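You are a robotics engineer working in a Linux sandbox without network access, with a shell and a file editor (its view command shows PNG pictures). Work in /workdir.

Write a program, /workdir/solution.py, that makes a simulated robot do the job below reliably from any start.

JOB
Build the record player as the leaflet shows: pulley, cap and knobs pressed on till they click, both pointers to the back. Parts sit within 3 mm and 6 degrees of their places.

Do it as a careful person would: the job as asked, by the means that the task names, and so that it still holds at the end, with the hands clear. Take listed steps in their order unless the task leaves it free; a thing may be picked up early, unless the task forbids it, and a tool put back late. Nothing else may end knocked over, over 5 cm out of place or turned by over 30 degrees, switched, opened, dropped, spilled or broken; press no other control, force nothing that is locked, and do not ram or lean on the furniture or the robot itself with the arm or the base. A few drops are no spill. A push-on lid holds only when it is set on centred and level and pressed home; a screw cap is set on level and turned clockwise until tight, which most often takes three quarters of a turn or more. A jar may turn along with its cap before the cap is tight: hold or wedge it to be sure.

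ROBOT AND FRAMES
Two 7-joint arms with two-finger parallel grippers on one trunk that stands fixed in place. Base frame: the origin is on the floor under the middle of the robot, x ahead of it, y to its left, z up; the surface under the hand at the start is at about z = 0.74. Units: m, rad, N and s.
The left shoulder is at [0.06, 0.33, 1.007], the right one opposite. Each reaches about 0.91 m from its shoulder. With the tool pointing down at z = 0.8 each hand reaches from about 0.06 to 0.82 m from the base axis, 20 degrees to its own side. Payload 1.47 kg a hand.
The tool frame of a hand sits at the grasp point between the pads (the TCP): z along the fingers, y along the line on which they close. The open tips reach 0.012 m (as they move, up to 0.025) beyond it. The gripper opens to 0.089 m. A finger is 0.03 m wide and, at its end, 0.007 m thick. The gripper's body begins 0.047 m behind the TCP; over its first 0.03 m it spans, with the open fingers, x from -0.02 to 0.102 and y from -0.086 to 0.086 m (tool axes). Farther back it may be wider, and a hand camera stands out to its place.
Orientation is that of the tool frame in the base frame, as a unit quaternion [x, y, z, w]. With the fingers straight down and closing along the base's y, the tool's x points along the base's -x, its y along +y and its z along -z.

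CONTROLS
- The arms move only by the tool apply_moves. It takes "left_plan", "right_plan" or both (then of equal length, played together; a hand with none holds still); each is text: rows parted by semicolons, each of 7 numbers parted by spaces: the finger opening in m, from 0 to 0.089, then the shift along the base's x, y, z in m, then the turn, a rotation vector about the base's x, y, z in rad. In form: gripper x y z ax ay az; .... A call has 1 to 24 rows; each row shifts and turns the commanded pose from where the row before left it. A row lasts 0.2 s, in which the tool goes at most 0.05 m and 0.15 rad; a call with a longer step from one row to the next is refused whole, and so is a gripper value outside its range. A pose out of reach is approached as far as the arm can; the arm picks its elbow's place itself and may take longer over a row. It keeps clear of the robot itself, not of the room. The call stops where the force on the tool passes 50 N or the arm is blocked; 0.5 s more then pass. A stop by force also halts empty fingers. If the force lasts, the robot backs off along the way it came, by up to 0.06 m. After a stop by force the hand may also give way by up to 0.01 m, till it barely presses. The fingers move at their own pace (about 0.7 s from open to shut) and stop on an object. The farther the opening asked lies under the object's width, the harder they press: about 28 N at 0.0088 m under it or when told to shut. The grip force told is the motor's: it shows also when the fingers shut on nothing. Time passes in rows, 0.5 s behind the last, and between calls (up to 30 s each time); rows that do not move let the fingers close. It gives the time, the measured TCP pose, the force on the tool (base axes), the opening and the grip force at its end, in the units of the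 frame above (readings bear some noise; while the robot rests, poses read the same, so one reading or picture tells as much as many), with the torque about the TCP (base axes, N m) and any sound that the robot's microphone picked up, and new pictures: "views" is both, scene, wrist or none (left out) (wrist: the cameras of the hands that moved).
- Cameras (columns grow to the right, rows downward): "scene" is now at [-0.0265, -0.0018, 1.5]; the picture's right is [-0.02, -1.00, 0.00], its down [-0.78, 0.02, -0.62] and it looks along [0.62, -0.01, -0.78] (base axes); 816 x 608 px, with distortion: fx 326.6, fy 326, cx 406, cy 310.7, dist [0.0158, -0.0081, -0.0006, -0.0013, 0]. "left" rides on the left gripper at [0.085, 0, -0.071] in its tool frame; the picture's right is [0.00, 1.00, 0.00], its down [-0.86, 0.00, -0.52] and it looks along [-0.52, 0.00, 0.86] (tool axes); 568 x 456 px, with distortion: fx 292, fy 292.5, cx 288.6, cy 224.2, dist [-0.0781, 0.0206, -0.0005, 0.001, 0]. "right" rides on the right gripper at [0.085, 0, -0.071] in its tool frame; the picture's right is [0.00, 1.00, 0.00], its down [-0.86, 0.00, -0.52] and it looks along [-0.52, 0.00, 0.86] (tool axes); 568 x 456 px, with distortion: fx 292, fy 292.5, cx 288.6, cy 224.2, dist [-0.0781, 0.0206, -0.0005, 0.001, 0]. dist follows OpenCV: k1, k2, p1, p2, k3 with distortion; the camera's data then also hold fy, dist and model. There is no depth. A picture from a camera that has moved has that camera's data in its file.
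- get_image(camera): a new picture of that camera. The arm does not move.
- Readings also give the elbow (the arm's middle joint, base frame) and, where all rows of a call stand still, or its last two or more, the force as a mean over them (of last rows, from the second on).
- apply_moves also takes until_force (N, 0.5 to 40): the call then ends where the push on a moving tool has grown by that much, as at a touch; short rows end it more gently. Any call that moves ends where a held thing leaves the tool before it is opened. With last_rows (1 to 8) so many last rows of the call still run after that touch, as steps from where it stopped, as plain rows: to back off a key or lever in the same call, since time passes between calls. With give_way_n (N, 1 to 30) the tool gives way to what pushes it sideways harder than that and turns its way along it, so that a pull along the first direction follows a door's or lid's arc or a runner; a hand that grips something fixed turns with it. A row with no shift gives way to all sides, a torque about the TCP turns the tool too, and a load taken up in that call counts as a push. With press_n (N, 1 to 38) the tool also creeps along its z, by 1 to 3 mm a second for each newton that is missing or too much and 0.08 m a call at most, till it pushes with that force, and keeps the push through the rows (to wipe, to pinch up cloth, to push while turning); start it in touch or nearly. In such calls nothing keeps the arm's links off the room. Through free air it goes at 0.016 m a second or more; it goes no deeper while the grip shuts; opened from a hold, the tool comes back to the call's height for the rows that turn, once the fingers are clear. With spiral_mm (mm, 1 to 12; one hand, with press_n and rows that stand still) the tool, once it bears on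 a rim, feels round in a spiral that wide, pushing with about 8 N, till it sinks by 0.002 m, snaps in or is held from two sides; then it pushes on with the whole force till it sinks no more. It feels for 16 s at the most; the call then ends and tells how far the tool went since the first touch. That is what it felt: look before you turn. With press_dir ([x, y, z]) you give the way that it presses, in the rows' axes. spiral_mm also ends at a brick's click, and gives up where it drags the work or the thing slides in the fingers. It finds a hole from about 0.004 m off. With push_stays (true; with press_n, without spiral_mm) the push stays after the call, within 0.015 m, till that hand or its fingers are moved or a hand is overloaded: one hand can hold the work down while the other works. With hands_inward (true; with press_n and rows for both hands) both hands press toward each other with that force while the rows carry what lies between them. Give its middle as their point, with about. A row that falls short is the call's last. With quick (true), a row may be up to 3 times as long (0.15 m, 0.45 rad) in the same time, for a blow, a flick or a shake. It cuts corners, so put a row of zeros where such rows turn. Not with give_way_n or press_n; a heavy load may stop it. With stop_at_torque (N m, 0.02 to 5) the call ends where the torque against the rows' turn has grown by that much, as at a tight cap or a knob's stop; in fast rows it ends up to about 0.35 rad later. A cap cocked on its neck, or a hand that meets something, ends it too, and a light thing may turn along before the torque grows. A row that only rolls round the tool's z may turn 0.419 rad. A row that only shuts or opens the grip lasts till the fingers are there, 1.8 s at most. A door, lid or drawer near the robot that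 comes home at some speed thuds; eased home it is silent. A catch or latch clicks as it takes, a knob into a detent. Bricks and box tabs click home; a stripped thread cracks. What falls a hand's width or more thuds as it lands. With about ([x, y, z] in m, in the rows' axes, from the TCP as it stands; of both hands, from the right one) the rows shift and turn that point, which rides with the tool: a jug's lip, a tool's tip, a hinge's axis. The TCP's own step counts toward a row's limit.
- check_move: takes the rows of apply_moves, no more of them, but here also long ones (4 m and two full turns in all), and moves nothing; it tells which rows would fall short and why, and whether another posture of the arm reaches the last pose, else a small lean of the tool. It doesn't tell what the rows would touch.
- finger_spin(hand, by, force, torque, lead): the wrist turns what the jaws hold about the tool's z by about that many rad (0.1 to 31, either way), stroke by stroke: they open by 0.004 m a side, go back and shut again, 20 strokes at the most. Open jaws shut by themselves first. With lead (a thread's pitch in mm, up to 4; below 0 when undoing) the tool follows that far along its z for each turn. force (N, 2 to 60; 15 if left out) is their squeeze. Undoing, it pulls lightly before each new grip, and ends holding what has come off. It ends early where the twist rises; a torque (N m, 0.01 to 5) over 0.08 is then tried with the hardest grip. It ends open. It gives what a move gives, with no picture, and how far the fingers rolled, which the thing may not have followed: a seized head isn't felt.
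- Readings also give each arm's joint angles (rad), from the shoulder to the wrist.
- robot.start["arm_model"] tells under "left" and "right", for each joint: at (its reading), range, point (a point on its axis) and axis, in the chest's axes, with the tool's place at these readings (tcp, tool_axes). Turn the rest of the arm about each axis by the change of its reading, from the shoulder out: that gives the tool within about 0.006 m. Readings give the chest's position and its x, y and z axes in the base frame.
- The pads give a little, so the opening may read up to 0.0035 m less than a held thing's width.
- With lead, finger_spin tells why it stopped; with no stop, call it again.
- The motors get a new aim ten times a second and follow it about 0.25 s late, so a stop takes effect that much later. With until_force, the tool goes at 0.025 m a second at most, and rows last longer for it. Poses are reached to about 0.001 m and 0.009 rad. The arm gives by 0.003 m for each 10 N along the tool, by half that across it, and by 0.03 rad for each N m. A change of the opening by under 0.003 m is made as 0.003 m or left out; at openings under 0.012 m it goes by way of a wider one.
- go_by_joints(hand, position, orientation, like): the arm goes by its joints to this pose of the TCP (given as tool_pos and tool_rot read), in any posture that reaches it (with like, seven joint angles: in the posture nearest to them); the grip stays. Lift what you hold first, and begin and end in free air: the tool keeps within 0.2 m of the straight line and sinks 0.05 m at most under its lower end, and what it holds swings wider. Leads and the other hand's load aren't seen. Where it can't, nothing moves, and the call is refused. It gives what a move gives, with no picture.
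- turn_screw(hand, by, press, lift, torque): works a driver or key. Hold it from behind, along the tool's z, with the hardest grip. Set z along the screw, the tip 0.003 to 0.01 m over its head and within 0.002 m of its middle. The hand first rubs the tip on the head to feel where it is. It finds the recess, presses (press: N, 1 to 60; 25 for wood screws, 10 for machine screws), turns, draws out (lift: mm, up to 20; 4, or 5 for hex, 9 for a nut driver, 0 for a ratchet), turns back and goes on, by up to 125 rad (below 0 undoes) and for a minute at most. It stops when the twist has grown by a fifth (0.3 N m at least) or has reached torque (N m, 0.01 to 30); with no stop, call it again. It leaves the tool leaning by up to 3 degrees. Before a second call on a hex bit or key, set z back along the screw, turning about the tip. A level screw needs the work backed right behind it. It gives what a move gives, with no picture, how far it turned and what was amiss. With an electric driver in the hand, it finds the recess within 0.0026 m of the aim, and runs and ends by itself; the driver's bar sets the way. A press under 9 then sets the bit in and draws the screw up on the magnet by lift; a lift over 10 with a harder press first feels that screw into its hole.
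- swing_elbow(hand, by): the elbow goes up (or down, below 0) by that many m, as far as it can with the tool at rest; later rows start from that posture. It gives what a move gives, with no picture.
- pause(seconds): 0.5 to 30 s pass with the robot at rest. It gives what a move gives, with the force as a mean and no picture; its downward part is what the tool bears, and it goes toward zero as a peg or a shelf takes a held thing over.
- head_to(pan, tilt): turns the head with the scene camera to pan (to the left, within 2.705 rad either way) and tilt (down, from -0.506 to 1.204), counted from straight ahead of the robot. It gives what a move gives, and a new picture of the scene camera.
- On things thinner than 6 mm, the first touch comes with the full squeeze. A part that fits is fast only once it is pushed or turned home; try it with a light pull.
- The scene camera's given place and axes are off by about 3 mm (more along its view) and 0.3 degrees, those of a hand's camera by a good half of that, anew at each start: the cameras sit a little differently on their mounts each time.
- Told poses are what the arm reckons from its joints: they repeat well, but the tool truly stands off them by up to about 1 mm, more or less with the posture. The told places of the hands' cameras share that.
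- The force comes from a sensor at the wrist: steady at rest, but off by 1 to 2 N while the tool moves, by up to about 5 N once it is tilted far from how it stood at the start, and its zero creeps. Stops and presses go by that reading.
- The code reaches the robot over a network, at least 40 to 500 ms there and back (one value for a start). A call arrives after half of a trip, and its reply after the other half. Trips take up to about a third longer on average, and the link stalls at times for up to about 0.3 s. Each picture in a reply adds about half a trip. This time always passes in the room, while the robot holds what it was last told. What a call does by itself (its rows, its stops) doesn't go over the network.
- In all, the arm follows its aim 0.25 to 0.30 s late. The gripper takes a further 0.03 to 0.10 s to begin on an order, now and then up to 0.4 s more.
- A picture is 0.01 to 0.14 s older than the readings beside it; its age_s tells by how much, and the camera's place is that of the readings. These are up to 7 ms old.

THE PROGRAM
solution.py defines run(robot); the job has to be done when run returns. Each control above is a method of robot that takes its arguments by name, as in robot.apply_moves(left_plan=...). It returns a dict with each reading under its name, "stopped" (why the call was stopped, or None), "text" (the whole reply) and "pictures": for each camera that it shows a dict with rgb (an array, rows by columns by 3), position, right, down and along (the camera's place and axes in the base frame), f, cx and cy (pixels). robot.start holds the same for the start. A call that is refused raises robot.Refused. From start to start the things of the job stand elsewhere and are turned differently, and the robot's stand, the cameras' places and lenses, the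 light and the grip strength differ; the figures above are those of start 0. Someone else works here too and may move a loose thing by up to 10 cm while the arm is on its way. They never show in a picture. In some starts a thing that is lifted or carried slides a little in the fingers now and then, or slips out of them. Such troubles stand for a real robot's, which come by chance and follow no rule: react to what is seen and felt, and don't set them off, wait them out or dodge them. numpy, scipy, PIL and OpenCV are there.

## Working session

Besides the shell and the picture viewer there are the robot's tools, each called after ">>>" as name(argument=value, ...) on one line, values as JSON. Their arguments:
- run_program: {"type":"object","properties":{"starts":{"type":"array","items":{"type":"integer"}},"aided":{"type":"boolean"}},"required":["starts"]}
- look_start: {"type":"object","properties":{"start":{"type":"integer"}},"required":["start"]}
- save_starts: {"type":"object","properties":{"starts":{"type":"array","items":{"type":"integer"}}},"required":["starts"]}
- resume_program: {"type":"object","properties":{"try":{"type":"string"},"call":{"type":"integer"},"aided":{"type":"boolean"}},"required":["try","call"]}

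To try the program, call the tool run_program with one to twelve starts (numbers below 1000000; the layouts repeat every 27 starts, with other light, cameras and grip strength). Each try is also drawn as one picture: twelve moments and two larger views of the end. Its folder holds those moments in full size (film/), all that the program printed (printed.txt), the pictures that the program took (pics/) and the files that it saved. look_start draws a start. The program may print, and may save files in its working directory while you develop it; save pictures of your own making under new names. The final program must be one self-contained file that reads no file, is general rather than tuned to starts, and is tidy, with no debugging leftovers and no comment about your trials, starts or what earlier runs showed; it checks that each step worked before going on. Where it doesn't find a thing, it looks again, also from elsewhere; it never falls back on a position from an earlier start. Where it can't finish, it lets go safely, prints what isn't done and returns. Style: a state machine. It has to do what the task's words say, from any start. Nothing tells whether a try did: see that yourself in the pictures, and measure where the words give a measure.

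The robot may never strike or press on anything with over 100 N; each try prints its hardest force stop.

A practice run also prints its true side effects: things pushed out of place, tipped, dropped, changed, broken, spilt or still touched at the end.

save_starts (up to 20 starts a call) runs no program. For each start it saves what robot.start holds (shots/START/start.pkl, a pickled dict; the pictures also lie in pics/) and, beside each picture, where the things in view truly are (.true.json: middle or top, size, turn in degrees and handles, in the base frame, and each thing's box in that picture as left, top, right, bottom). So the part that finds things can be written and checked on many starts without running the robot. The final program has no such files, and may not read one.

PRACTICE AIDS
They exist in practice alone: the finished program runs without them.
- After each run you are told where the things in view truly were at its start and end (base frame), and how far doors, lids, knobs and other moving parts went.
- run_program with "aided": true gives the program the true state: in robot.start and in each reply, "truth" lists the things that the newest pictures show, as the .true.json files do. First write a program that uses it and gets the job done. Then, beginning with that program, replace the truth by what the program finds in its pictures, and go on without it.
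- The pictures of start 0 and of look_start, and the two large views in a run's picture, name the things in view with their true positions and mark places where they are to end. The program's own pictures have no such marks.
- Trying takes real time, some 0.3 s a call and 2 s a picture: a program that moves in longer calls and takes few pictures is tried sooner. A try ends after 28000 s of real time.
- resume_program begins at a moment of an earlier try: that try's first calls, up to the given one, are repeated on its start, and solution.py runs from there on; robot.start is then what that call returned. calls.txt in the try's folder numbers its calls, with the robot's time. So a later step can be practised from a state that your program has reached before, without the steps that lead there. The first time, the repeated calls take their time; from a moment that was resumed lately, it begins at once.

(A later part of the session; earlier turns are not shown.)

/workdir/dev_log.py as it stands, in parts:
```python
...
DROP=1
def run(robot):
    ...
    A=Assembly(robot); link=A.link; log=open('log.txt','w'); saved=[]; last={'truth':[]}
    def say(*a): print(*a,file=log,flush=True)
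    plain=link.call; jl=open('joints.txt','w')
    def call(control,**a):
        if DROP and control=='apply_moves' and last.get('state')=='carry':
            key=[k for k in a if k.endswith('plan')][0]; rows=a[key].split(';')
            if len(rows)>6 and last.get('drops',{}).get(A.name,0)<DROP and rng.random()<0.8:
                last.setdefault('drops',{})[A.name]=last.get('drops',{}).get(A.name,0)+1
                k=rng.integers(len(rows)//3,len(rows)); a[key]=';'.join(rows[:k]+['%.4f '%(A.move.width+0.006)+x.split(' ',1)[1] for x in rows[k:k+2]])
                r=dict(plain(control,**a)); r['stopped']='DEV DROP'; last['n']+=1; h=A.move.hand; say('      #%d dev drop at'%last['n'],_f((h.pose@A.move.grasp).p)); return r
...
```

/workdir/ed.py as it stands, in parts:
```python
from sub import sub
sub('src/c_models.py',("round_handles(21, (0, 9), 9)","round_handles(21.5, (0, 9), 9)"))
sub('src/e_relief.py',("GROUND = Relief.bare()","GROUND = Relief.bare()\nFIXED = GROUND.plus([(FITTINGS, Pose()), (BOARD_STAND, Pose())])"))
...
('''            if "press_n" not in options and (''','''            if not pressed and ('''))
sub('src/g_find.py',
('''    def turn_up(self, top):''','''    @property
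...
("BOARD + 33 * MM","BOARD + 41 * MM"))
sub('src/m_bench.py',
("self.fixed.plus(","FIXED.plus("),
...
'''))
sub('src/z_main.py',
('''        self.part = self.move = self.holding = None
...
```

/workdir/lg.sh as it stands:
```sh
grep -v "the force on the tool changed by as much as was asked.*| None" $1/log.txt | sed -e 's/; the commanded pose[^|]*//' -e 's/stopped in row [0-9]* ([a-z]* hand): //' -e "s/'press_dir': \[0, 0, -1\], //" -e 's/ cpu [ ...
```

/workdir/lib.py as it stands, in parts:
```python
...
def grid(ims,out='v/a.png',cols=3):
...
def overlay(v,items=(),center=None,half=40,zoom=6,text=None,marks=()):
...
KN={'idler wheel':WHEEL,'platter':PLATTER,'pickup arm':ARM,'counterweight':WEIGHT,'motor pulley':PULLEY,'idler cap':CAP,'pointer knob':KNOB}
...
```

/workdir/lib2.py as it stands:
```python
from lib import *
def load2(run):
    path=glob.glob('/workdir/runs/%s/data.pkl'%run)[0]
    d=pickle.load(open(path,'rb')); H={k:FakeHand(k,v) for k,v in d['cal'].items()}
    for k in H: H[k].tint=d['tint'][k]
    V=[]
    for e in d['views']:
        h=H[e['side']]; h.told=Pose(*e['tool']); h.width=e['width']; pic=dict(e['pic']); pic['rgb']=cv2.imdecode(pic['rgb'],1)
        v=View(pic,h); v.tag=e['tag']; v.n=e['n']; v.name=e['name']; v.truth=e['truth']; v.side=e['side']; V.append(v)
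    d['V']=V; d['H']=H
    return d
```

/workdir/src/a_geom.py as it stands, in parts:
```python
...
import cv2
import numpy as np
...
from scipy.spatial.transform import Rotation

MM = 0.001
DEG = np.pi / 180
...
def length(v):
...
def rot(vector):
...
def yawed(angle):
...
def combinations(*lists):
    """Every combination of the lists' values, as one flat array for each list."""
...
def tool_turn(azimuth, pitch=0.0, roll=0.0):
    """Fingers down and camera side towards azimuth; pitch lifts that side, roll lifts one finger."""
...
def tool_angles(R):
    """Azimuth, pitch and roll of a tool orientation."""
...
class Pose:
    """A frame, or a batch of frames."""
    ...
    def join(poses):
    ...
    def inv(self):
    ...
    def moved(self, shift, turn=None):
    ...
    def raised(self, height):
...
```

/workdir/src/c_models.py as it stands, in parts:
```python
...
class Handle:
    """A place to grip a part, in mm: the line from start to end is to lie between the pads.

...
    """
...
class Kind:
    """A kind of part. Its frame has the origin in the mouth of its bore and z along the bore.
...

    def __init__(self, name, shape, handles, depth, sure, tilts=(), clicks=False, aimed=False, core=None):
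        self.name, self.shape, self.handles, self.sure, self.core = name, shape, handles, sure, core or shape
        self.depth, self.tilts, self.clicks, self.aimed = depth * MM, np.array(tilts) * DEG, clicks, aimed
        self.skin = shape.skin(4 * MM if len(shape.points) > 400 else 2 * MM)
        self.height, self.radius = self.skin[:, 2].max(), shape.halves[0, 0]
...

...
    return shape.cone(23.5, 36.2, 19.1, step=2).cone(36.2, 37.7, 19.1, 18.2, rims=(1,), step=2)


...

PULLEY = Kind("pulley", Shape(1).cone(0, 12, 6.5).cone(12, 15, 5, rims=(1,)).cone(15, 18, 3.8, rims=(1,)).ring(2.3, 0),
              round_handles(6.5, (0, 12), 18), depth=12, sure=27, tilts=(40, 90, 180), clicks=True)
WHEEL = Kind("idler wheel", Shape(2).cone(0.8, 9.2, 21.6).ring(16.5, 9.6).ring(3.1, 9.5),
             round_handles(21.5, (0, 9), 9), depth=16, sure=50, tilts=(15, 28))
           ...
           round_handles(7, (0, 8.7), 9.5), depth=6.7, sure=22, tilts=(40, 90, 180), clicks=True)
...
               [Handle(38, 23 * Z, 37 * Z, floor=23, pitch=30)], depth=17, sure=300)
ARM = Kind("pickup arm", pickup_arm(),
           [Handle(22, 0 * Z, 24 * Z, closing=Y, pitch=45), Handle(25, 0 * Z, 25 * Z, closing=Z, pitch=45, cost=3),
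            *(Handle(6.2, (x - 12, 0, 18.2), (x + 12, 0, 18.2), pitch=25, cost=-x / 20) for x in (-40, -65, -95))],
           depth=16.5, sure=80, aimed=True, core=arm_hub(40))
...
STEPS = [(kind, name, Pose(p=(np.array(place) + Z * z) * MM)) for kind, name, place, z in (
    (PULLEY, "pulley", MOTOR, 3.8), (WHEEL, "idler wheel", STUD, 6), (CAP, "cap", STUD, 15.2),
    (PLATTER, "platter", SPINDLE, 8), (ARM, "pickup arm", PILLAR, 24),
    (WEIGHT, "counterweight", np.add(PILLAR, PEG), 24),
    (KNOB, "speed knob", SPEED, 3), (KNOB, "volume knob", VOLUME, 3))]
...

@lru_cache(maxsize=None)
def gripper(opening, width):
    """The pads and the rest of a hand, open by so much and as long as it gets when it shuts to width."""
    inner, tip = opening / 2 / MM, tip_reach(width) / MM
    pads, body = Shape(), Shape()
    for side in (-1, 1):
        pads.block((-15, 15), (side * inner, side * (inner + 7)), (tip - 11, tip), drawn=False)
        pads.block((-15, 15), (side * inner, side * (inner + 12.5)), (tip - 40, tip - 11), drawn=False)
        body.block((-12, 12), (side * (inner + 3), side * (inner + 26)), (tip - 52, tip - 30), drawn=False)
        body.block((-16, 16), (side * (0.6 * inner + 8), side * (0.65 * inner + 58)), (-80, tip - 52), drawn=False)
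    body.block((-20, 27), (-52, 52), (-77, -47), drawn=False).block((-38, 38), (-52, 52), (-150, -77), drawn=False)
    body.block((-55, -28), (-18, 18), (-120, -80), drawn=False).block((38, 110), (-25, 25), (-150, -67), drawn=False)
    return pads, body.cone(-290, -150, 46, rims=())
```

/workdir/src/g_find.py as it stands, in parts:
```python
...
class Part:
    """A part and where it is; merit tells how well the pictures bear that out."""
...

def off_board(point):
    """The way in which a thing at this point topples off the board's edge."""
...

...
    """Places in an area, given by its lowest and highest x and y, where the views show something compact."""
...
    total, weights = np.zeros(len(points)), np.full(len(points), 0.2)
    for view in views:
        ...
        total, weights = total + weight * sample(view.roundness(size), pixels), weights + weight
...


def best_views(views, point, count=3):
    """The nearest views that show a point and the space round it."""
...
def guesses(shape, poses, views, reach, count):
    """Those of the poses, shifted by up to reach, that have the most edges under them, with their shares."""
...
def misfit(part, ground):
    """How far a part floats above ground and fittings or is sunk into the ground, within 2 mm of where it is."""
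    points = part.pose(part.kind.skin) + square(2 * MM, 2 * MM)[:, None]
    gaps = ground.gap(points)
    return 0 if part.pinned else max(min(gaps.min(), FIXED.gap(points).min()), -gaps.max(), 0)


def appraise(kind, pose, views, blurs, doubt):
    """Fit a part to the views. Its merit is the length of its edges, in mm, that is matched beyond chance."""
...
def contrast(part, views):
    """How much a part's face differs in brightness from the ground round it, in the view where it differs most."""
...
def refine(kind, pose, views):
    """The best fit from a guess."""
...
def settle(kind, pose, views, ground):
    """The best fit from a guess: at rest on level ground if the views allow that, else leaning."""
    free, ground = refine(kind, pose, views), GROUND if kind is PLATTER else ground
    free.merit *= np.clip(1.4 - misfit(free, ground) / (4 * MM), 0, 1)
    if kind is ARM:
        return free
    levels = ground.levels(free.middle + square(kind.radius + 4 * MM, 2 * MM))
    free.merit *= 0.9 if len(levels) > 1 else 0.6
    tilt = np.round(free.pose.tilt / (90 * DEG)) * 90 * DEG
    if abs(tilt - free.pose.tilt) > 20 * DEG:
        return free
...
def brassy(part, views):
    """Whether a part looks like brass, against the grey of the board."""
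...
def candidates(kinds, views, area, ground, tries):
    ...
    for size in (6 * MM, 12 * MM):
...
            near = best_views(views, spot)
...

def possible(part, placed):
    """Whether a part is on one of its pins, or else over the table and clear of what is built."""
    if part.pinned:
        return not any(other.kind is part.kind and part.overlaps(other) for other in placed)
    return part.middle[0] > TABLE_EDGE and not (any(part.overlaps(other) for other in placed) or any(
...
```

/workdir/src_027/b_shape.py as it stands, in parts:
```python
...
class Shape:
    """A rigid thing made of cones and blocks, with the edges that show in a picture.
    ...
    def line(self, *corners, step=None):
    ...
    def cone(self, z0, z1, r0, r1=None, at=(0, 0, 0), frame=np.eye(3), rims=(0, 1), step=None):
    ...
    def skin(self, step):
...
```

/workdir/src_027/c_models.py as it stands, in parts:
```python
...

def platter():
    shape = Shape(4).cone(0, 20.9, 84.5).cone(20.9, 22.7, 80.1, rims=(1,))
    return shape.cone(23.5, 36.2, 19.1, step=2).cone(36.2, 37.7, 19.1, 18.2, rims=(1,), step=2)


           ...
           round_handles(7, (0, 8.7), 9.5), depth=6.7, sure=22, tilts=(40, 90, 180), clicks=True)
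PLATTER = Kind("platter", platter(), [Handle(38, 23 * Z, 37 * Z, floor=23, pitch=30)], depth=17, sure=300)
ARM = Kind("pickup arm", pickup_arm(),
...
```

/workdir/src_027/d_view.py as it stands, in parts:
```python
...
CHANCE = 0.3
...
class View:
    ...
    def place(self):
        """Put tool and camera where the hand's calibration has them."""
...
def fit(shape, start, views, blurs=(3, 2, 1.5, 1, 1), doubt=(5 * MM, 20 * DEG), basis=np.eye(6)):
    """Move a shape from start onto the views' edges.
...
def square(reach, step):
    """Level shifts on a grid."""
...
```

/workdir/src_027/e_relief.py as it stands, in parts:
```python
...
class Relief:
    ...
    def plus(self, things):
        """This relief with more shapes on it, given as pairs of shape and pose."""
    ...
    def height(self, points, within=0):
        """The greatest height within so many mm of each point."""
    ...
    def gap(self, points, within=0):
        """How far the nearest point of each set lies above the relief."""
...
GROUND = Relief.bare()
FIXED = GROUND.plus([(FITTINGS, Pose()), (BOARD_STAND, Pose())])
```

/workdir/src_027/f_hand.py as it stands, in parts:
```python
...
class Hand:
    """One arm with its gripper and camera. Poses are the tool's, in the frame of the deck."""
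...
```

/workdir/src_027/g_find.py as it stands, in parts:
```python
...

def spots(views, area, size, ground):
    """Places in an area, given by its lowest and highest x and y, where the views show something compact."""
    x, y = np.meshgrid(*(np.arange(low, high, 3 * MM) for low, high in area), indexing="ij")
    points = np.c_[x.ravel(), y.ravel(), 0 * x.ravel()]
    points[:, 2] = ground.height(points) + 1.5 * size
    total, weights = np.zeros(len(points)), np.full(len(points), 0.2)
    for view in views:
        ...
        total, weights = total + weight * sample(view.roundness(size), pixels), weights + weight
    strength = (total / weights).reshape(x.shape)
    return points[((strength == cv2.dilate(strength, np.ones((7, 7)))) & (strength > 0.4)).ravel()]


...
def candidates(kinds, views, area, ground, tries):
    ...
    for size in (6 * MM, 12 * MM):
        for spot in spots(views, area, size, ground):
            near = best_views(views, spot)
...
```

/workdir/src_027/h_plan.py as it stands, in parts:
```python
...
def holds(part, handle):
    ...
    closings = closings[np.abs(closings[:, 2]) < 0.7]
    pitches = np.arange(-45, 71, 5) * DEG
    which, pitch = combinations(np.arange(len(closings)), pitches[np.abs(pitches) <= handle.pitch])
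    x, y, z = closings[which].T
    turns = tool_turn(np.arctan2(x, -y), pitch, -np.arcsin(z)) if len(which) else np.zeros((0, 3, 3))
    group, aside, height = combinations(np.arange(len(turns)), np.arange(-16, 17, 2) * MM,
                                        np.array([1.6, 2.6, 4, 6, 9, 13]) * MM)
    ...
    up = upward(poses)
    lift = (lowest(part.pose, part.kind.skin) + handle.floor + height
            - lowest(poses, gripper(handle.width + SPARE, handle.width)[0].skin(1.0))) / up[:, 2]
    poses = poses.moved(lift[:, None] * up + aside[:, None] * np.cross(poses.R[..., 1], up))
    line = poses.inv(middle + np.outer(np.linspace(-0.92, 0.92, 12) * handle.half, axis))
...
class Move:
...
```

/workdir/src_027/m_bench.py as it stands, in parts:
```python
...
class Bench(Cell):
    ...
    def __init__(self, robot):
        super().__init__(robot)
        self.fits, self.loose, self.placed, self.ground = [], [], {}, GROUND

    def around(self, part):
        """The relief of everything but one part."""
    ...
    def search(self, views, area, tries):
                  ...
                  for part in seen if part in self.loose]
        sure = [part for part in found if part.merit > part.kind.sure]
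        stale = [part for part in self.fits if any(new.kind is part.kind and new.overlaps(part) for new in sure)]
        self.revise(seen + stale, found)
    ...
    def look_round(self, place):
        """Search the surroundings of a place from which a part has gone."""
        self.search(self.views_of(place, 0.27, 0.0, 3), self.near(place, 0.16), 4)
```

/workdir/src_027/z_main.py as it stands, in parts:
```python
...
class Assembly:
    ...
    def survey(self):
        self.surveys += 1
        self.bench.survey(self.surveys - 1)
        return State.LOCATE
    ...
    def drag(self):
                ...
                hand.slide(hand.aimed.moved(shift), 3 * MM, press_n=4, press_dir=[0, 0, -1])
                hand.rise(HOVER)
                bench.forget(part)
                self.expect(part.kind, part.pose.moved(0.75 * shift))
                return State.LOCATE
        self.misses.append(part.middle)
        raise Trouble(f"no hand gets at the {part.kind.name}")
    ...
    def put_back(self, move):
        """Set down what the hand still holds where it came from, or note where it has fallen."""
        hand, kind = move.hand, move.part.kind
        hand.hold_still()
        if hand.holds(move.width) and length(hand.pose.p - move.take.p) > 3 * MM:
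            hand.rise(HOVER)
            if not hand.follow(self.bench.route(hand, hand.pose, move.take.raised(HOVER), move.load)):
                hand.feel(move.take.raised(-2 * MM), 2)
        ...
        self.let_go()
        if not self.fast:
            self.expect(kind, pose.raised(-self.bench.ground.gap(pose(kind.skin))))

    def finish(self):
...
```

View /workdir/v/a.png

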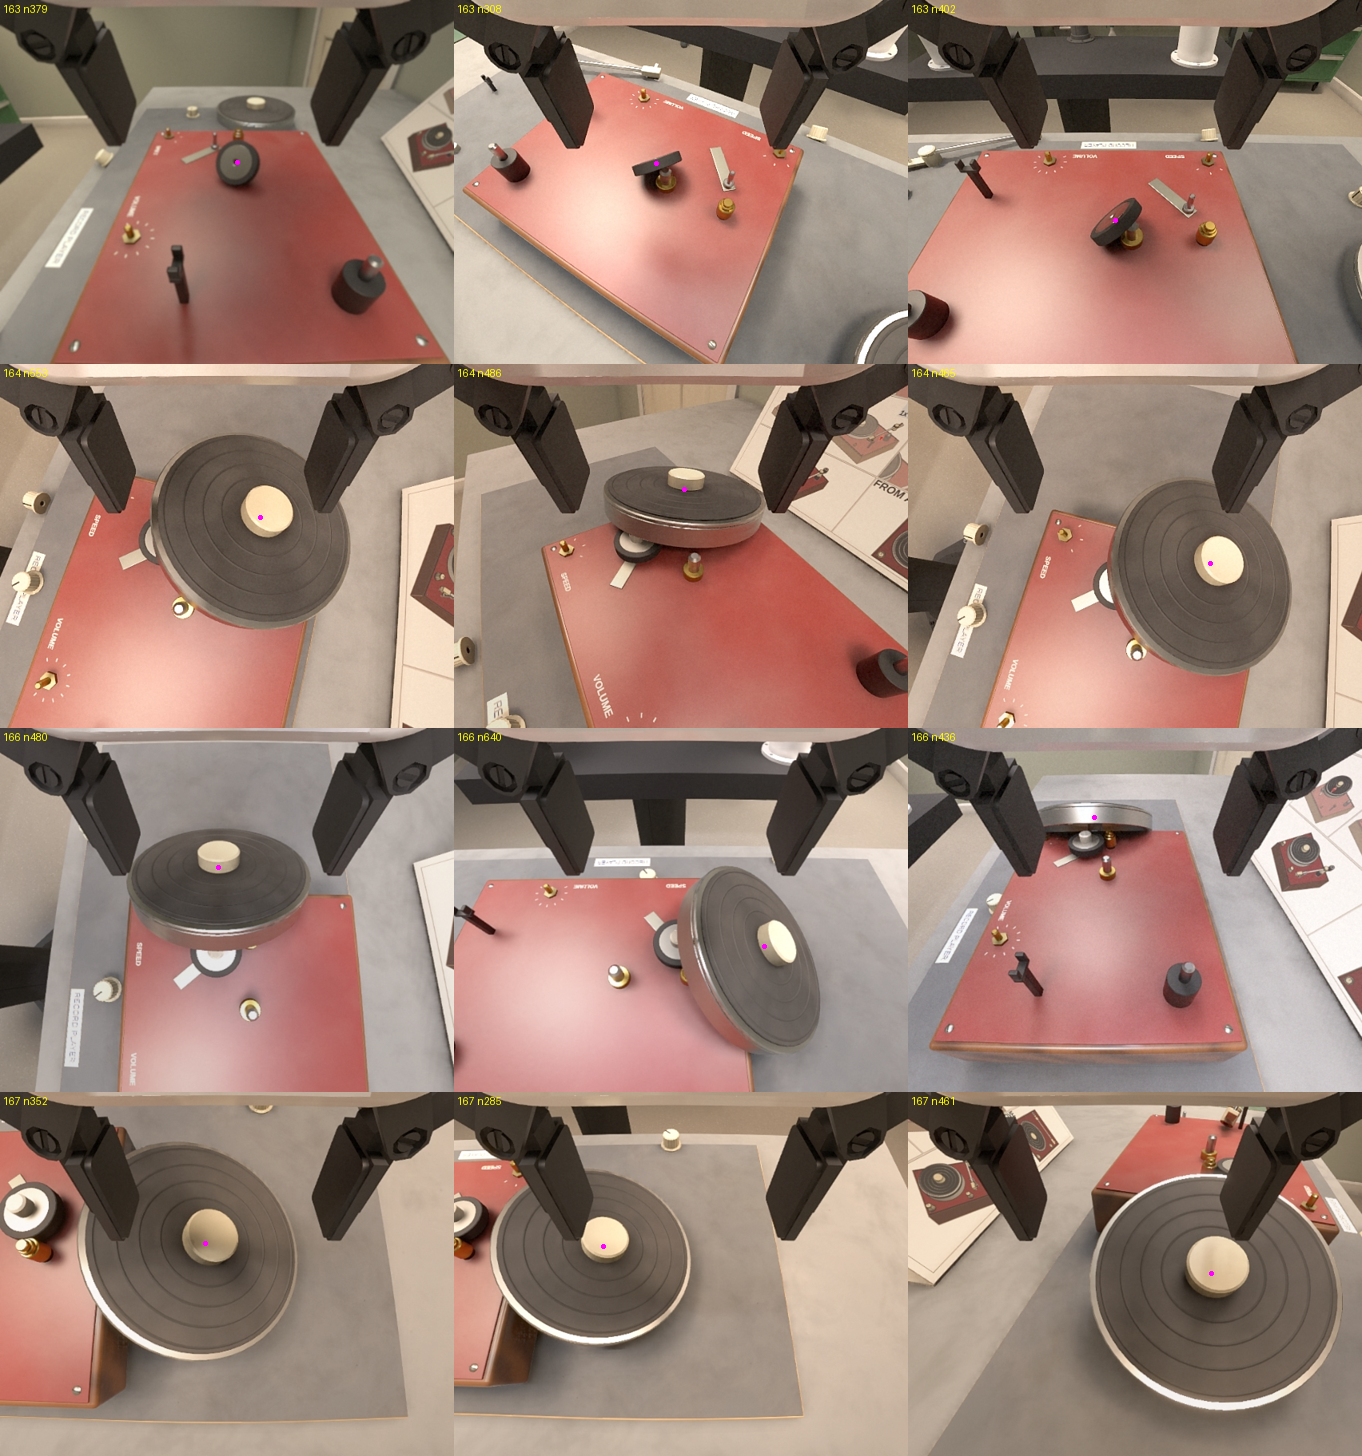

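```bash
cd /workdir && rm -rf src_027 && cp -r src src_027 && cat > e1.py <<'EOF'
from sub import sub
sub('src/a_geom.py',("import numpy as np\n","import numpy as np\nfrom scipy.ndimage import maximum_filter\n"))
sub('src/c_models.py',
('''def platter():
    shape = Shape(4).cone(0, 20.9, 84.5).cone(20.9, 22.7, 80.1, rims=(1,))
    return shape.cone(23.5, 36.2, 19.1, step=2).cone(36.2, 37.7, 19.1, 18.2, rims=(1,), step=2)
''','''def add_boss(shape):
    """The boss in the middle of the platter."""
    return shape.cone(23.5, 36.2, 19.1, step=2).cone(36.2, 37.7, 19.1, 18.2, rims=(1,), step=2)


BOSS = add_boss(Shape(2))'''),
('''PLATTER = Kind("platter", platter(), [Handle(38, 23 * Z, 37 * Z, floor=23, pitch=30)], depth=17, sure=300)''',
'''PLATTER = Kind("platter", add_boss(Shape(4).cone(0, 20.9, 84.5).cone(20.9, 22.7, 80.1, rims=(1,))),
               [Handle(38, 23 * Z, 37 * Z, floor=23, pitch=30)], depth=17, sure=300)'''),
('''They close along the given direction, or else from any side of that line. They stay above
    floor, counted from the part's lowest point, and the tool pitches by no more than pitch.''',
'''They close along the given direction, or else from any side of that line. They stay above the
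    part's own face at the height floor, or else above its lowest point; pitch limits the tool's lean.'''))
sub('src/g_find.py',
('''def off_board(point):''','''@lru_cache(maxsize=None)
def slants(kind):
    """The ways in which a part may lean on other things, with its most compact piece near the origin."""
    if kind is ARM:
        angles = combinations(np.arange(0, 360, 12), np.arange(-48, 49, 12), np.arange(0, 360, 45))
        turns = Rotation.from_euler("ZYX", np.c_[*angles] * DEG).as_matrix()
    else:
        spiral = np.arange({PLATTER: 50, WHEEL: 100}.get(kind, 200))
        turns = yawed(2.4 * spiral) @ rot(np.outer(np.arccos(1 - spiral / 100), Y))
    poses = Pose(turns, -turns @ (BOSS.origins[0] if kind is PLATTER else kind.middle))
    return Pose.join([poses.raised(lift) for lift in np.arange(-2, 3) * (4 * MM)])


def off_board(point):'''),
('''def spots(views, area, size, ground):
    """Places in an area, given by its lowest and highest x and y, where the views show something compact."""
    x, y = np.meshgrid(*(np.arange(low, high, 3 * MM) for low, high in area), indexing="ij")
    points = np.c_[x.ravel(), y.ravel(), 0 * x.ravel()]
    points[:, 2] = ground.height(points) + 1.5 * size
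''','''def spots(views, area, size, ground, lifts):
    """Places in an area, given by its lowest and highest x and y, where the views show something compact."""
    lines = [np.arange(low, high, 3 * MM) for low, high in area] + [lifts]
    points = np.c_[*combinations(*lines)]
    points[:, 2] += ground.height(points)
'''),
('''    strength = (total / weights).reshape(x.shape)
    return points[((strength == cv2.dilate(strength, np.ones((7, 7)))) & (strength > 0.4)).ravel()]
''','''    strength = (total / weights).reshape([len(line) for line in lines])
    return points[((strength == maximum_filter(strength, 7)) & (strength > 0.4)).ravel()]
'''),
("for spot in spots(views, area, size, ground):","for spot in spots(views, area, size, ground, [1.5 * size]):"))
EOF
python3 e1.py && cat > t41.py <<'EOF'
from lib2 import *
for s,nm in ((163,'idler wheel'),(164,'platter'),(166,'platter'),(167,'platter')):
    d=load2('027_start%d'%s); kind=KN[nm]
    V=[v for v in d['V'] if v.tag=='survey' and v.name==nm and v.n>150]
    for k in range(0,min(len(V),56),14):
        W=V[k:k+14]
        T=[(v,t) for v in W for t in v.truth if t['name']==nm]
        c=T[0][0].hand.deck.inv(np.array(T[0][1]['centre'],float))
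        t0=time.time(); S=spots(W,np.array([(c[0]-.16,c[0]+.16),(c[1]-.16,c[1]+.16)]),12*MM,GROUND,np.arange(5,105,5)*MM)
        o=np.argsort(length(S-c))
        sp=S[o[0]]; near=best_views(W,sp); t1=time.time()
        hub=BOSS if kind is PLATTER else kind.core
        out=[]
        for share,pose in guesses(hub,slants(kind).moved(sp),near,14*MM,4):
            p=fit(hub,pose,near)[0]; q=appraise(kind,p,near,(3,2,1.5,1,1),(3*MM,10*DEG))
            out.append('%.2f/%.0f/%.0f m%.0f e%.0f'%(share,p.tilt/DEG,q.pose.tilt/DEG,q.merit,length(q.pose(kind.centre)-c)/MM))
        print(s,T[0][1]['tilt'],len(S),'off',((sp-c)/MM).round(),'t %.1f %.1f'%(t1-t0,time.time()-t1),len(near),out)
    del d,V,W
EOF
python3 t41.py
```

```text
163 52 77 off [  5.  -7. -15.] t 1.6 0.2 2 ['0.60/77/78 m18 e5', '0.59/50/50 m64 e5', '0.59/38/39 m16 e4', '0.54/25/34 m-2 e29']
163 52 72 off [-10.   5.   5.] t 1.4 0.3 2 ['0.89/51/51 m185 e1', '0.85/51/51 m185 e1', '0.77/43/50 m148 e1', '0.74/51/51 m185 e1']
163 52 96 off [  2.  -4. -15.] t 1.6 0.3 2 ['0.64/56/56 m27 e11', '0.60/39/40 m17 e5', '0.58/26/26 m-16 e22', '0.58/53/53 m63 e6']
163 52 78 off [ -1.  17. -10.] t 1.4 0.3 2 ['0.65/39/39 m53 e3', '0.60/42/44 m55 e2', '0.57/32/37 m46 e3', '0.57/31/32 m-4 e9']
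164 16 61 off [-4. 20.  9.] t 1.3 0.2 2 ['0.58/40/40 m-52 e15', '0.57/10/10 m119 e9', '0.56/4/7 m128 e11', '0.55/21/19 m-48 e13']
164 16 66 off [-1. 11. -7.] t 1.3 0.1 1 ['0.49/12/15 m52 e7', '0.49/18/20 m182 e5', '0.47/10/13 m69 e7', '0.47/36/33 m60 e5']
164 16 60 off [  8. -13.   9.] t 1.3 0.2 2 ['0.69/40/40 m46 e11', '0.69/26/26 m39 e7', '0.63/38/39 m62 e11', '0.63/15/16 m589 e0']
164 16 57 off [ 2. 23. -7.] t 1.4 0.1 1 ['0.62/17/20 m-98 e33', '0.62/57/58 m-19 e21', '0.61/57/58 m-17 e21', '0.60/49/48 m-109 e30']
166 36 56 off [-16.   2.  10.] t 1.5 0.4 3 ['0.59/35/35 m498 e1', '0.56/32/35 m392 e1', '0.53/9/9 m-60 e7', '0.52/4/5 m-107 e8']
166 36 71 off [-10.  20. -10.] t 1.5 0.4 3 ['0.41/30/28 m-112 e14', '0.41/18/17 m-131 e14', '0.39/8/9 m-136 e12', '0.39/7/7 m-158 e15']
166 36 75 off [ -1. -22. -10.] t 1.3 0.2 1 ['0.42/59/60 m-29 e30', '0.42/54/54 m-9 e29', '0.41/55/55 m-13 e39', '0.41/30/31 m-11 e28']
166 36 80 off [ 5. 26. -0.] t 1.9 0.3 2 ['0.43/35/34 m-88 e17', '0.37/35/35 m353 e2', '0.36/35/36 m175 e4', '0.35/3/4 m-227 e16']
167 23 67 off [-10.  11.  -5.] t 1.8 0.4 2 ['0.67/4/3 m-18 e9', '0.66/3/3 m-8 e8', '0.65/31/33 m-84 e17', '0.64/13/12 m-38 e11']
167 23 54 off [ -1.  17. -10.] t 1.7 0.3 2 ['0.57/16/16 m-62 e14', '0.54/9/10 m-65 e10', '0.54/6/4 m-49 e9', '0.53/15/13 m-88 e13']
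167 23 76 off [ 14. -16.   5.] t 1.7 0.3 2 ['0.60/31/29 m202 e4', '0.58/27/25 m317 e2', '0.54/28/28 m202 e3', '0.54/29/29 m199 e4']
167 23 53 off [14.  2. 30.] t 1.3 0.3 2 ['0.50/40/39 m-66 e11', '0.49/21/22 m99 e12', '0.46/8/10 m-69 e9', '0.45/7/9 m-58 e8']
```

```bash
cd /workdir && cat > e2.py <<'EOF'
from sub import sub
sub('src/g_find.py',
("for lift in np.arange(-2, 3) * (4 * MM)])","for lift in np.arange(-3, 4) * (5 * MM)])"),
('''    """Places in an area, given by its lowest and highest x and y, where the views show something compact."""''',
 '''    """Places at these lifts over an area's ground where the views show something compact, the clearest first."""'''),
('''    return points[((strength == maximum_filter(strength, 7)) & (strength > 0.4)).ravel()]
''','''    peaks = np.flatnonzero((strength == maximum_filter(strength, 7)) & (strength > 0.4))
    return points[peaks[np.argsort(-strength.flat[peaks])]]
'''),
('''    free, ground = refine(kind, pose, views), GROUND if kind is PLATTER else ground
    free.merit *= np.clip(1.4 - misfit(free, ground) / (4 * MM), 0, 1)
    if kind is ARM:
        return free
    levels = ground.levels(free.middle + square(kind.radius + 4 * MM, 2 * MM))
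    free.merit *= 0.9 if len(levels) > 1 else 0.6
''','''    free, ground = refine(kind, pose, views), GROUND if kind is PLATTER else ground
    free.merit *= np.clip(1.4 - misfit(free, ground) / (4 * MM), 0, 1)
    if kind is ARM:
        return free
    surroundings = free.middle + square(kind.radius + 4 * MM, 2 * MM)
    levels = ground.levels(surroundings)
    free.merit *= 0.9 if len(levels) > 1 or np.ptp(FIXED.height(surroundings)) else 0.6
'''),
('''    """How far a part floats above ground and fittings or is sunk into the ground, within 2 mm of where it is."""
    points = part.pose(part.kind.skin) + square(2 * MM, 2 * MM)[:, None]
    gaps = ground.gap(points)
    return 0 if part.pinned else max(min(gaps.min(), FIXED.gap(points).min()), -gaps.max(), 0)
''','''    """How far a part floats above ground and fittings or is sunk into the ground, within 2 mm of where it is."""
    points = part.pose(part.kind.skin) + square(2 * MM, 2 * MM)[:, None]
    gaps = ground.gap(points) + part.kind.hollow
    return 0 if part.pinned else max(min(gaps.min(), FIXED.gap(points).min()) - 2 * part.kind.hollow, -gaps.max(), 0)
'''),
('''def possible(part, placed):
    """Whether a part is on one of its pins, or else over the table and clear of what is built."""
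    if part.pinned:
''','''def toppled(kind, views, area, ground):
    """Fits of a part in an area that may lean at any angle, high up on other things."""
    found, piece = [], BOSS if kind is PLATTER else kind.core
    size = 12 * MM if kind.radius > 15 * MM else 6 * MM
    places = spots(views, area, size, GROUND, np.arange(size, 0.07 + kind.height, 5 * MM))
    for spot in places[:20 + 2 * len(views)]:
        near = best_views(views, spot)
        for share, pose in guesses(piece, slants(kind).moved(spot), near, kind.height / 2 + 8 * MM, 4) if near else ():
            if share > CHANCE + 0.08 and brassy(Part(kind, pose), near) == (kind is PULLEY):
                pose = fit(piece, pose, near)[0]
                if kind is PLATTER:
                    boss = Pose(p=BOSS.origins[0])
                    pose = guesses(kind.shape, pose @ boss @ Pose(rot(square(15 * DEG, DEG))) @ boss.inv, near, MM, 1)[0][1]
                found.append(settle(kind, pose, near, ground))
                found[-1].merit *= min(contrast(found[-1], near) / 0.25, 1) ** 2
    return found


def possible(part, placed):
    """Whether a part is on one of its pins, or else over the table and clear of what is built."""
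    if part.pinned or part.kind.hollow:
'''))
sub('src/c_models.py',
("clicks=False, aimed=False, core=None):","clicks=False, aimed=False, core=None, hollow=0):"),
("        self.skin = shape.skin(4","        self.hollow = hollow * MM\n        self.skin = shape.skin(4"),
("depth=17, sure=300)","depth=17, sure=300, hollow=18)"))
EOF
python3 e2.py && cat > t41.py <<'EOF'
from lib2 import *
for s,nm in ((163,'idler wheel'),(164,'platter'),(166,'platter'),(167,'platter')):
    d=load2('027_start%d'%s); kind=KN[nm]
    V=[v for v in d['V'] if v.tag=='survey' and v.name==nm and v.n>150]
    for k in range(0,min(len(V),56),14):
        W=V[k:k+14]
        T=[(v,t) for v in W for t in v.truth if t['name']==nm]
        c=T[0][0].hand.deck.inv(np.array(T[0][1]['centre'],float))
        t0=time.time(); F=toppled(kind,W,np.array([(c[0]-.16,c[0]+.16),(c[1]-.16,c[1]+.16)]),GROUND)
        F.sort(key=lambda p:-p.merit)
        bad=[p for p in F if length(p.pose(kind.centre)-c)>0.02]
        print(s,T[0][1]['tilt'],len(F),'t %.0f'%(time.time()-t0),['%.0f m%.0f e%.0f'%(q.pose.tilt/DEG,q.merit,length(q.pose(kind.centre)-c)/MM) for q in F[:3]+bad[:1]])
    del d,V,W
EOF
python3 t41.py
```

```text
163 52 102 t 14 ['51 m119 e1', '50 m35 e5', '39 m25 e2', '51 m6 e114']
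163 52 104 t 9 ['51 m169 e0', '51 m167 e1', '51 m167 e1', '64 m12 e114']
163 52 113 t 10 ['53 m151 e1', '53 m151 e1', '70 m46 e134', '70 m46 e134']
163 52 87 t 7 ['39 m45 e3', '90 m36 e63', '90 m29 e63', '90 m36 e63']
164 16 65 t 12 ['16 m456 e1', '16 m453 e1', '18 m409 e1', '60 m-0 e85']
164 16 86 t 11 ['15 m249 e2', '17 m190 e2', '21 m132 e3', '65 m-0 e190']
164 16 70 t 13 ['53 m-0 e108', '46 m-0 e96', '53 m-0 e111', '53 m-0 e108']
164 16 125 t 14 ['16 m367 e2', '16 m91 e6', '49 m9 e93', '49 m9 e93']
166 36 106 t 22 ['35 m557 e1', '35 m556 e1', '35 m454 e1', '57 m-0 e104']
166 36 77 t 19 ['34 m179 e3', '36 m141 e1', '38 m112 e7', '36 m72 e42']
166 36 109 t 18 ['35 m382 e1', '36 m378 e1', '36 m369 e1', '60 m19 e143']
166 36 108 t 20 ['35 m530 e1', '35 m530 e1', '28 m62 e63', '28 m62 e63']
167 23 116 t 21 ['22 m705 e1', '22 m703 e1', '22 m703 e1', '52 m-0 e93']
167 23 118 t 15 ['22 m628 e1', '22 m624 e1', '22 m431 e2', '9 m16 e135']
167 23 147 t 21 ['23 m505 e1', '23 m500 e1', '23 m498 e1', '49 m-0 e106']
167 23 133 t 18 ['22 m595 e1', '22 m594 e1', '22 m592 e1', '45 m5 e30']
```

```bash
cd /workdir && cat > e3.py <<'EOF'
from sub import sub
sub('src/g_find.py',
('''    gaps = ground.gap(points) + part.kind.hollow
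    return 0 if part.pinned else max(min(gaps.min(), FIXED.gap(points).min()) - 2 * part.kind.hollow, -gaps.max(), 0)
''','''    gaps = ground.gap(points)
    worst = max(min(gaps.min(), FIXED.gap(points).min()), -gaps.max())
    return 0 if part.pinned else max(worst - part.kind.hollow, 0)
'''))
sub('src/h_plan.py',
('''    pitches = np.arange(-45, 71, 5) * DEG
    which, pitch = combinations(np.arange(len(closings)), pitches[np.abs(pitches) <= handle.pitch])
    x, y, z = closings[which].T
    turns = tool_turn(np.arctan2(x, -y), pitch, -np.arcsin(z)) if len(which) else np.zeros((0, 3, 3))
''','''    which, pitch = combinations(np.arange(len(closings)), np.arange(-45, 71, 5) * DEG)
    x, y, z = closings[which].T
    turns = tool_turn(np.arctan2(x, -y), pitch, -np.arcsin(z)) if len(which) else np.zeros((0, 3, 3))
    floor = part.pose @ Pose(p=handle.floor * Z) if handle.floor else Pose(p=lowest(part.pose, part.kind.skin) * Z)
    turns = turns[np.abs(tool_angles(floor.inv.R @ turns)[1]) < handle.pitch + DEG]
'''),
('''    lift = (lowest(part.pose, part.kind.skin) + handle.floor + height
            - lowest(poses, gripper(handle.width + SPARE, handle.width)[0].skin(1.0))) / up[:, 2]
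''','''    pads = gripper(handle.width + SPARE, handle.width)[0].skin(1.0)
    lift = (height - lowest(floor.inv @ poses, pads)) / (up @ floor.axis)
'''))
sub('src/m_bench.py',
('''        self.fits, self.loose, self.placed, self.ground = [], [], {}, GROUND
''','''        self.fits, self.loose, self.placed, self.ground = [], [], {}, GROUND
        self.fallen = set()
'''),
('''        sure = [part for part in found if part.merit > part.kind.sure]
''','''        for kind in (kinds & self.fallen) - {part.kind for part in found if part.merit > 1.5 * part.kind.sure}:
            found += toppled(kind, views, area, self.ground)
        sure = [part for part in found if part.merit > part.kind.sure]
'''))
sub('src/z_main.py',
('''        self.surveys += 1
''','''        self.bench.fallen |= {self.kind} if self.surveys else set()
        self.surveys += 1
'''),
('''        if not self.fast:
            self.expect(kind, pose.raised(-self.bench.ground.gap(pose(kind.skin))))
''','''        hand.rise(HOVER)
        self.bench.fallen.add(kind)
        if not self.fast:
            self.expect(kind, pose.raised(-self.bench.relief.gap(pose(kind.skin))))
'''))
sub('dev_log.py',
("DROP=1\n","DROP=1\nDROP_KINDS=(PLATTER,ARM,WHEEL)\nLAST=None\n"),
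("if DROP and control=='apply_moves' and last.get('state')=='carry':","if DROP and control=='apply_moves' and last.get('state')=='carry' and A.move.part.kind in DROP_KINDS:"),
("rng.random()<0.8","rng.random()<0.95"),
("k=rng.integers(len(rows)//3,len(rows))","k=rng.integers(len(rows)//5,len(rows)-2)"),
("    def say(*a)","    if LAST: A.agenda=A.agenda[:LAST]\n    def say(*a)"))
EOF
python3 e3.py && sed -i 's/^LAST=None/LAST=5/' dev_log.py && cat > t42.py <<'EOF'
from lib2 import *
class L:  # stand-in link
    reading=None
for s,nm in ((163,'idler wheel'),(164,'platter'),(166,'platter'),(167,'platter')):
    d=load2('027_start%d'%s); kind=KN[nm]
    V=[v for v in d['V'] if v.tag=='survey' and v.name==nm and v.n>150]
    W=V[:14]
    T=[(v,t) for v in W for t in v.truth if t['name']==nm]
    c=T[0][0].hand.deck.inv(np.array(T[0][1]['centre'],float))
    F=toppled(kind,W,np.array([(c[0]-.05,c[0]+.05),(c[1]-.05,c[1]+.05)]),GROUND)
    part=max(F,key=lambda p:p.merit)
    hands=[]
    for sd in ('left','right'):
        h=Hand.__new__(Hand); h.side=sd; h.sign=1 if sd=='left' else -1; h.deck=d['H'][sd].deck; h.shunned=[]; hands.append(h)
    k=[x[0] for x in STEPS].index(kind)
    around=FIXED.plus([(a.shape,p) for a,_,p in STEPS[:k]])
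    t0=time.time(); m=Planner(hands,part,STEPS[k][2],GROUND,around).best()
    print(s,'tilt %.0f'%(part.pose.tilt/DEG),possible(part,[Part(a,p) for a,_,p in STEPS[:k]]),m and (m.hand.side,m.seats,np.round(np.array(tool_angles(m.take.R))/DEG),np.round(np.array(tool_angles(m.put.R))/DEG),round(m.cost,1),(m.grasp(kind.middle)/MM).round(1)),'%.0fs'%(time.time()-t0))
    del d,V,W
EOF
python3 t42.py; bash lg.sh runs/027_start167 260 | grep -v check: | head -3
```

```text
163 tilt 51 True ('left', True, array([54., 50., -0.]), array([-16.,  -1.,  -0.]), np.float64(5.3), array([ 5.8, -0. , 21.7])) 2s
164 tilt 16 True ('left', True, array([14.,  0., -8.]), array([-17.,  14.,  -0.]), np.float64(4.3), array([-2.8, -0. , 34.7])) 1s
166 tilt 35 True ('left', True, array([ 90., -30.,  -0.]), array([-30.,   5.,  -0.]), np.float64(3.2), array([-2.9, -0. , 32.5])) 1s
167 tilt 22 True ('left', True, array([ 89., -10.,  -0.]), array([-31.,  12.,  -0.]), np.float64(3.3), array([-2.6, -0. , 34.2])) 1s
#0 t0 CALIBRATE deck -> SURVEY  cpu 5
#39 t80 SURVEY pulley -> LOCATE pla:859(-16.2,337.9) pic:160(141.3,-251.2) kno:99(-194.3,266.3) kno:92(-221.8,30.9) cou:58(89.0,-167.2) cap:44(-177.7,-220.8) pul:20(-156.4,119.0) cap:16(179.6,-246.4) cpu 27
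#71 t124 LOCATE pulley -> PLAN at (-163.5,120.7,-53.5) tilt 90.0 yaw -21.8 merit 66 share 0.64 true-off (0.4,-0.3,-0.5) tilt 90 yaw -21.0
```

```bash
cd /workdir && cat > t43.py <<'EOF'
from lib2 import *
d=load2('027_start167'); prev=None; ims=[]
for v in d['V']:
    for t in v.truth:
        if t['name']=='pickup arm':
            k=(tuple(t['centre']),t['yaw'],t['tilt'])
            if k!=prev: print(v.n,v.tag,v.name,v.side,(v.hand.deck.inv(np.array(t['centre'],float))/MM).round(),t['yaw'],t['tilt']); prev=k
W=[v for v in d['V'] if any(t['name']=='pickup arm' for t in v.truth) and v.side=='right']
for v in [W[5],W[6],W[-3],W[-2],W[-1],W[-9]]: ims.append(overlay(v,zoom=0.8,text='n%d'%v.n))
grid(ims)
EOF
python3 t43.py; bash lg.sh runs/027_start167 200 | grep -v check: | sed -n '3,52p' | grep -n "#[0-9]* {\|TROUBLE\|drop\|right"
```

```text
8 calibrate deck left [  82. -261.  -47.] -86.0 1
174 locate idler wheel right [ -25. -240.  -44.] -118.0 6
190 carry idler wheel right [ -15. -154.   -9.] -7.0 33
252 check cap left [ -16. -154.   -9.] -8.0 33
4:      #89 dev drop at (-89.8,57.5,36.7)
5:#87 t172 CARRY pulley TROUBLE carrying failed: DEV DROP
13:      #125 {'press_n': 26, 'press_dir': [0, 0, -1]} | None | snap
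20:#156 t299 PLAN idler wheel -> PICK right stage w22 take (4.2,20.0,0.1) put (-55.8,21.1,-0.0) at (-88.0,-260.0,-60.0) lean 0 cost 15.9 grasp (1.2,-0.0,-3.3) cpu 5
22:      #168 dev drop at (-87.6,-259.3,-18.7)
23:#166 t321 CARRY idler wheel TROUBLE carrying failed: DEV DROP
26:#177 t338 PLAN idler wheel -> PICK right SEAT w43 take (-0.2,10.0,-0.0) put (29.8,10.0,-0.0) at (-24.0,84.7,6.0) lean 0 cost 9.5 grasp (-11.9,0.0,-1.7)
34:      #223 dev drop at (-75.1,-14.7,26.4)
35:#221 t410 CARRY cap TROUBLE carrying failed: DEV DROP
43:      #260 {'press_n': 26, 'press_dir': [0, 0, -1]} | None | snap
49:      #279 dev drop at (-3.4,152.2,37.4)
50:#277 t502 CARRY platter TROUBLE carrying failed: DEV DROP
```

View /workdir/v/a.png

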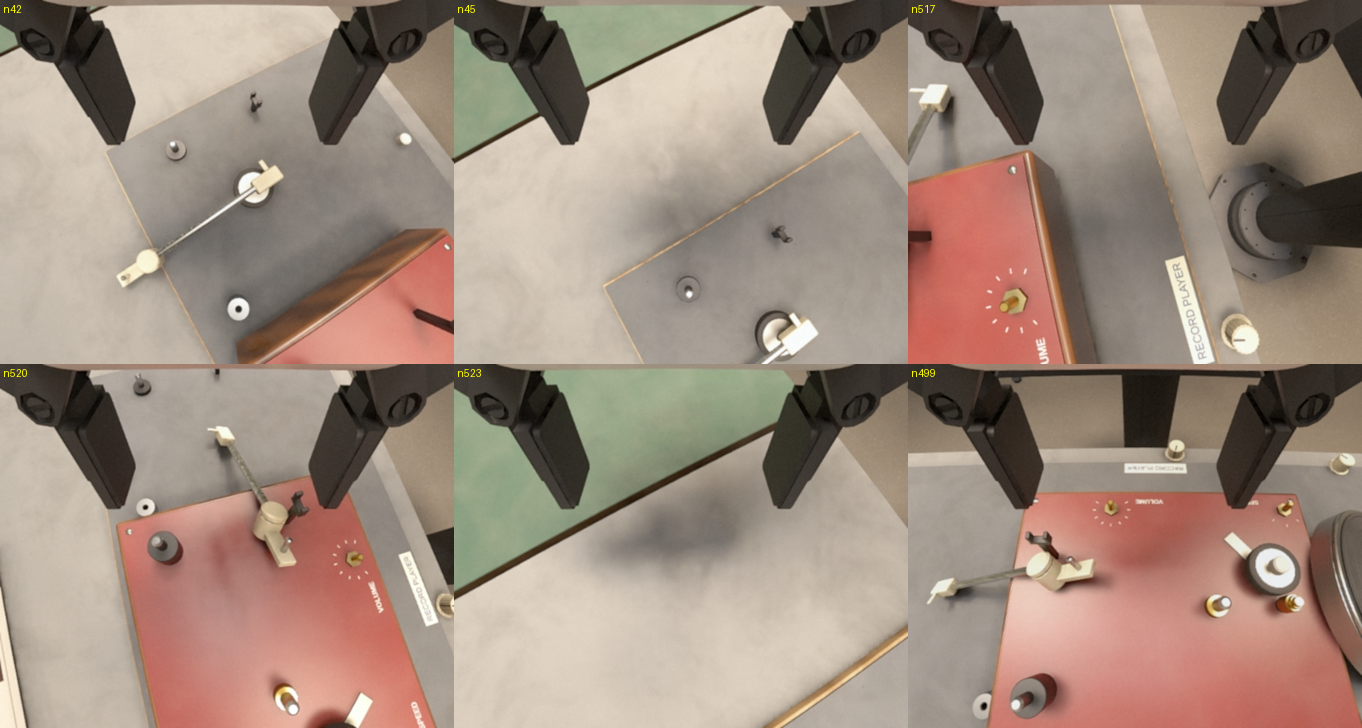

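```bash
cd /workdir && cat > e4.py <<'EOF'
from sub import sub
sub('src/z_main.py',
('''        hand, kind = move.hand, move.part.kind
        hand.hold_still()
        if hand.holds(move.width) and length''','''        bench, hand, kind = self.bench, move.hand, move.part.kind
        hand.hold_still()
        held = hand.holds(move.width)
        if held and length'''),
("if not hand.follow(self.bench.route(hand, hand.pose, move.take.raised(HOVER), move.load)):","if not hand.follow(bench.route(hand, hand.pose, move.take.raised(HOVER), move.load)):"),
('''        hand.rise(HOVER)
        self.bench.fallen.add(kind)
        if not self.fast:
            self.expect(kind, pose.raised(-self.bench.relief.gap(pose(kind.skin))))
''','''        if not self.fast:
            self.expect(kind, pose.raised(-bench.relief.gap(pose(kind.skin))))
        if not held:
            hand.rise(HOVER)
            bench.fallen.add(kind)
            bench.look_round(pose(kind.centre))
'''))
sub('src/m_bench.py',
('''        """Search the surroundings of a place from which a part has gone."""
        self.search(self.views_of(place, 0.27, 0.0, 3), self.near(place, 0.16), 4)
''','''        """Search the surroundings of a place from which a part has gone."""
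        below = np.r_[place[:2], self.ground.height(place)]
        self.search(self.views_of(below, 0.27, 0.0, 3), self.near(place, 0.16), 4)
'''))
EOF
python3 e4.py && cat > t41.py <<'EOF'
from lib2 import *
for s,nm in ((167,'pickup arm'),):
    d=load2('027_start%d'%s); kind=KN[nm]
    V=[v for v in d['V'] if v.tag=='survey' and v.n>150]
    for k in range(0,min(len(V),56),14):
        W=V[k:k+14]
        T=[(v,t) for v in W for t in v.truth if t['name']==nm]
        c=T[0][0].hand.deck.inv(np.array(T[0][1]['centre'],float))
        t0=time.time(); F=toppled(kind,W,np.array([(c[0]-.16,c[0]+.16),(c[1]-.16,c[1]+.16)]),GROUND)
        F.sort(key=lambda p:-p.merit)
        bad=[p for p in F if length(p.pose(kind.centre)-c)>0.02]
        print(s,T[0][1]['tilt'],len(F),'t %.0f'%(time.time()-t0),['%.0f m%.0f e%.0f'%(q.pose.tilt/DEG,q.merit,length(q.pose(kind.centre)-c)/MM) for q in F[:3]+bad[:1]])
    del d,V,W
EOF
python3 t41.py
```

```text
Still running in the background as job /tmp/bash_jobs.1000/23091834f2a7 (pid 7436).
```

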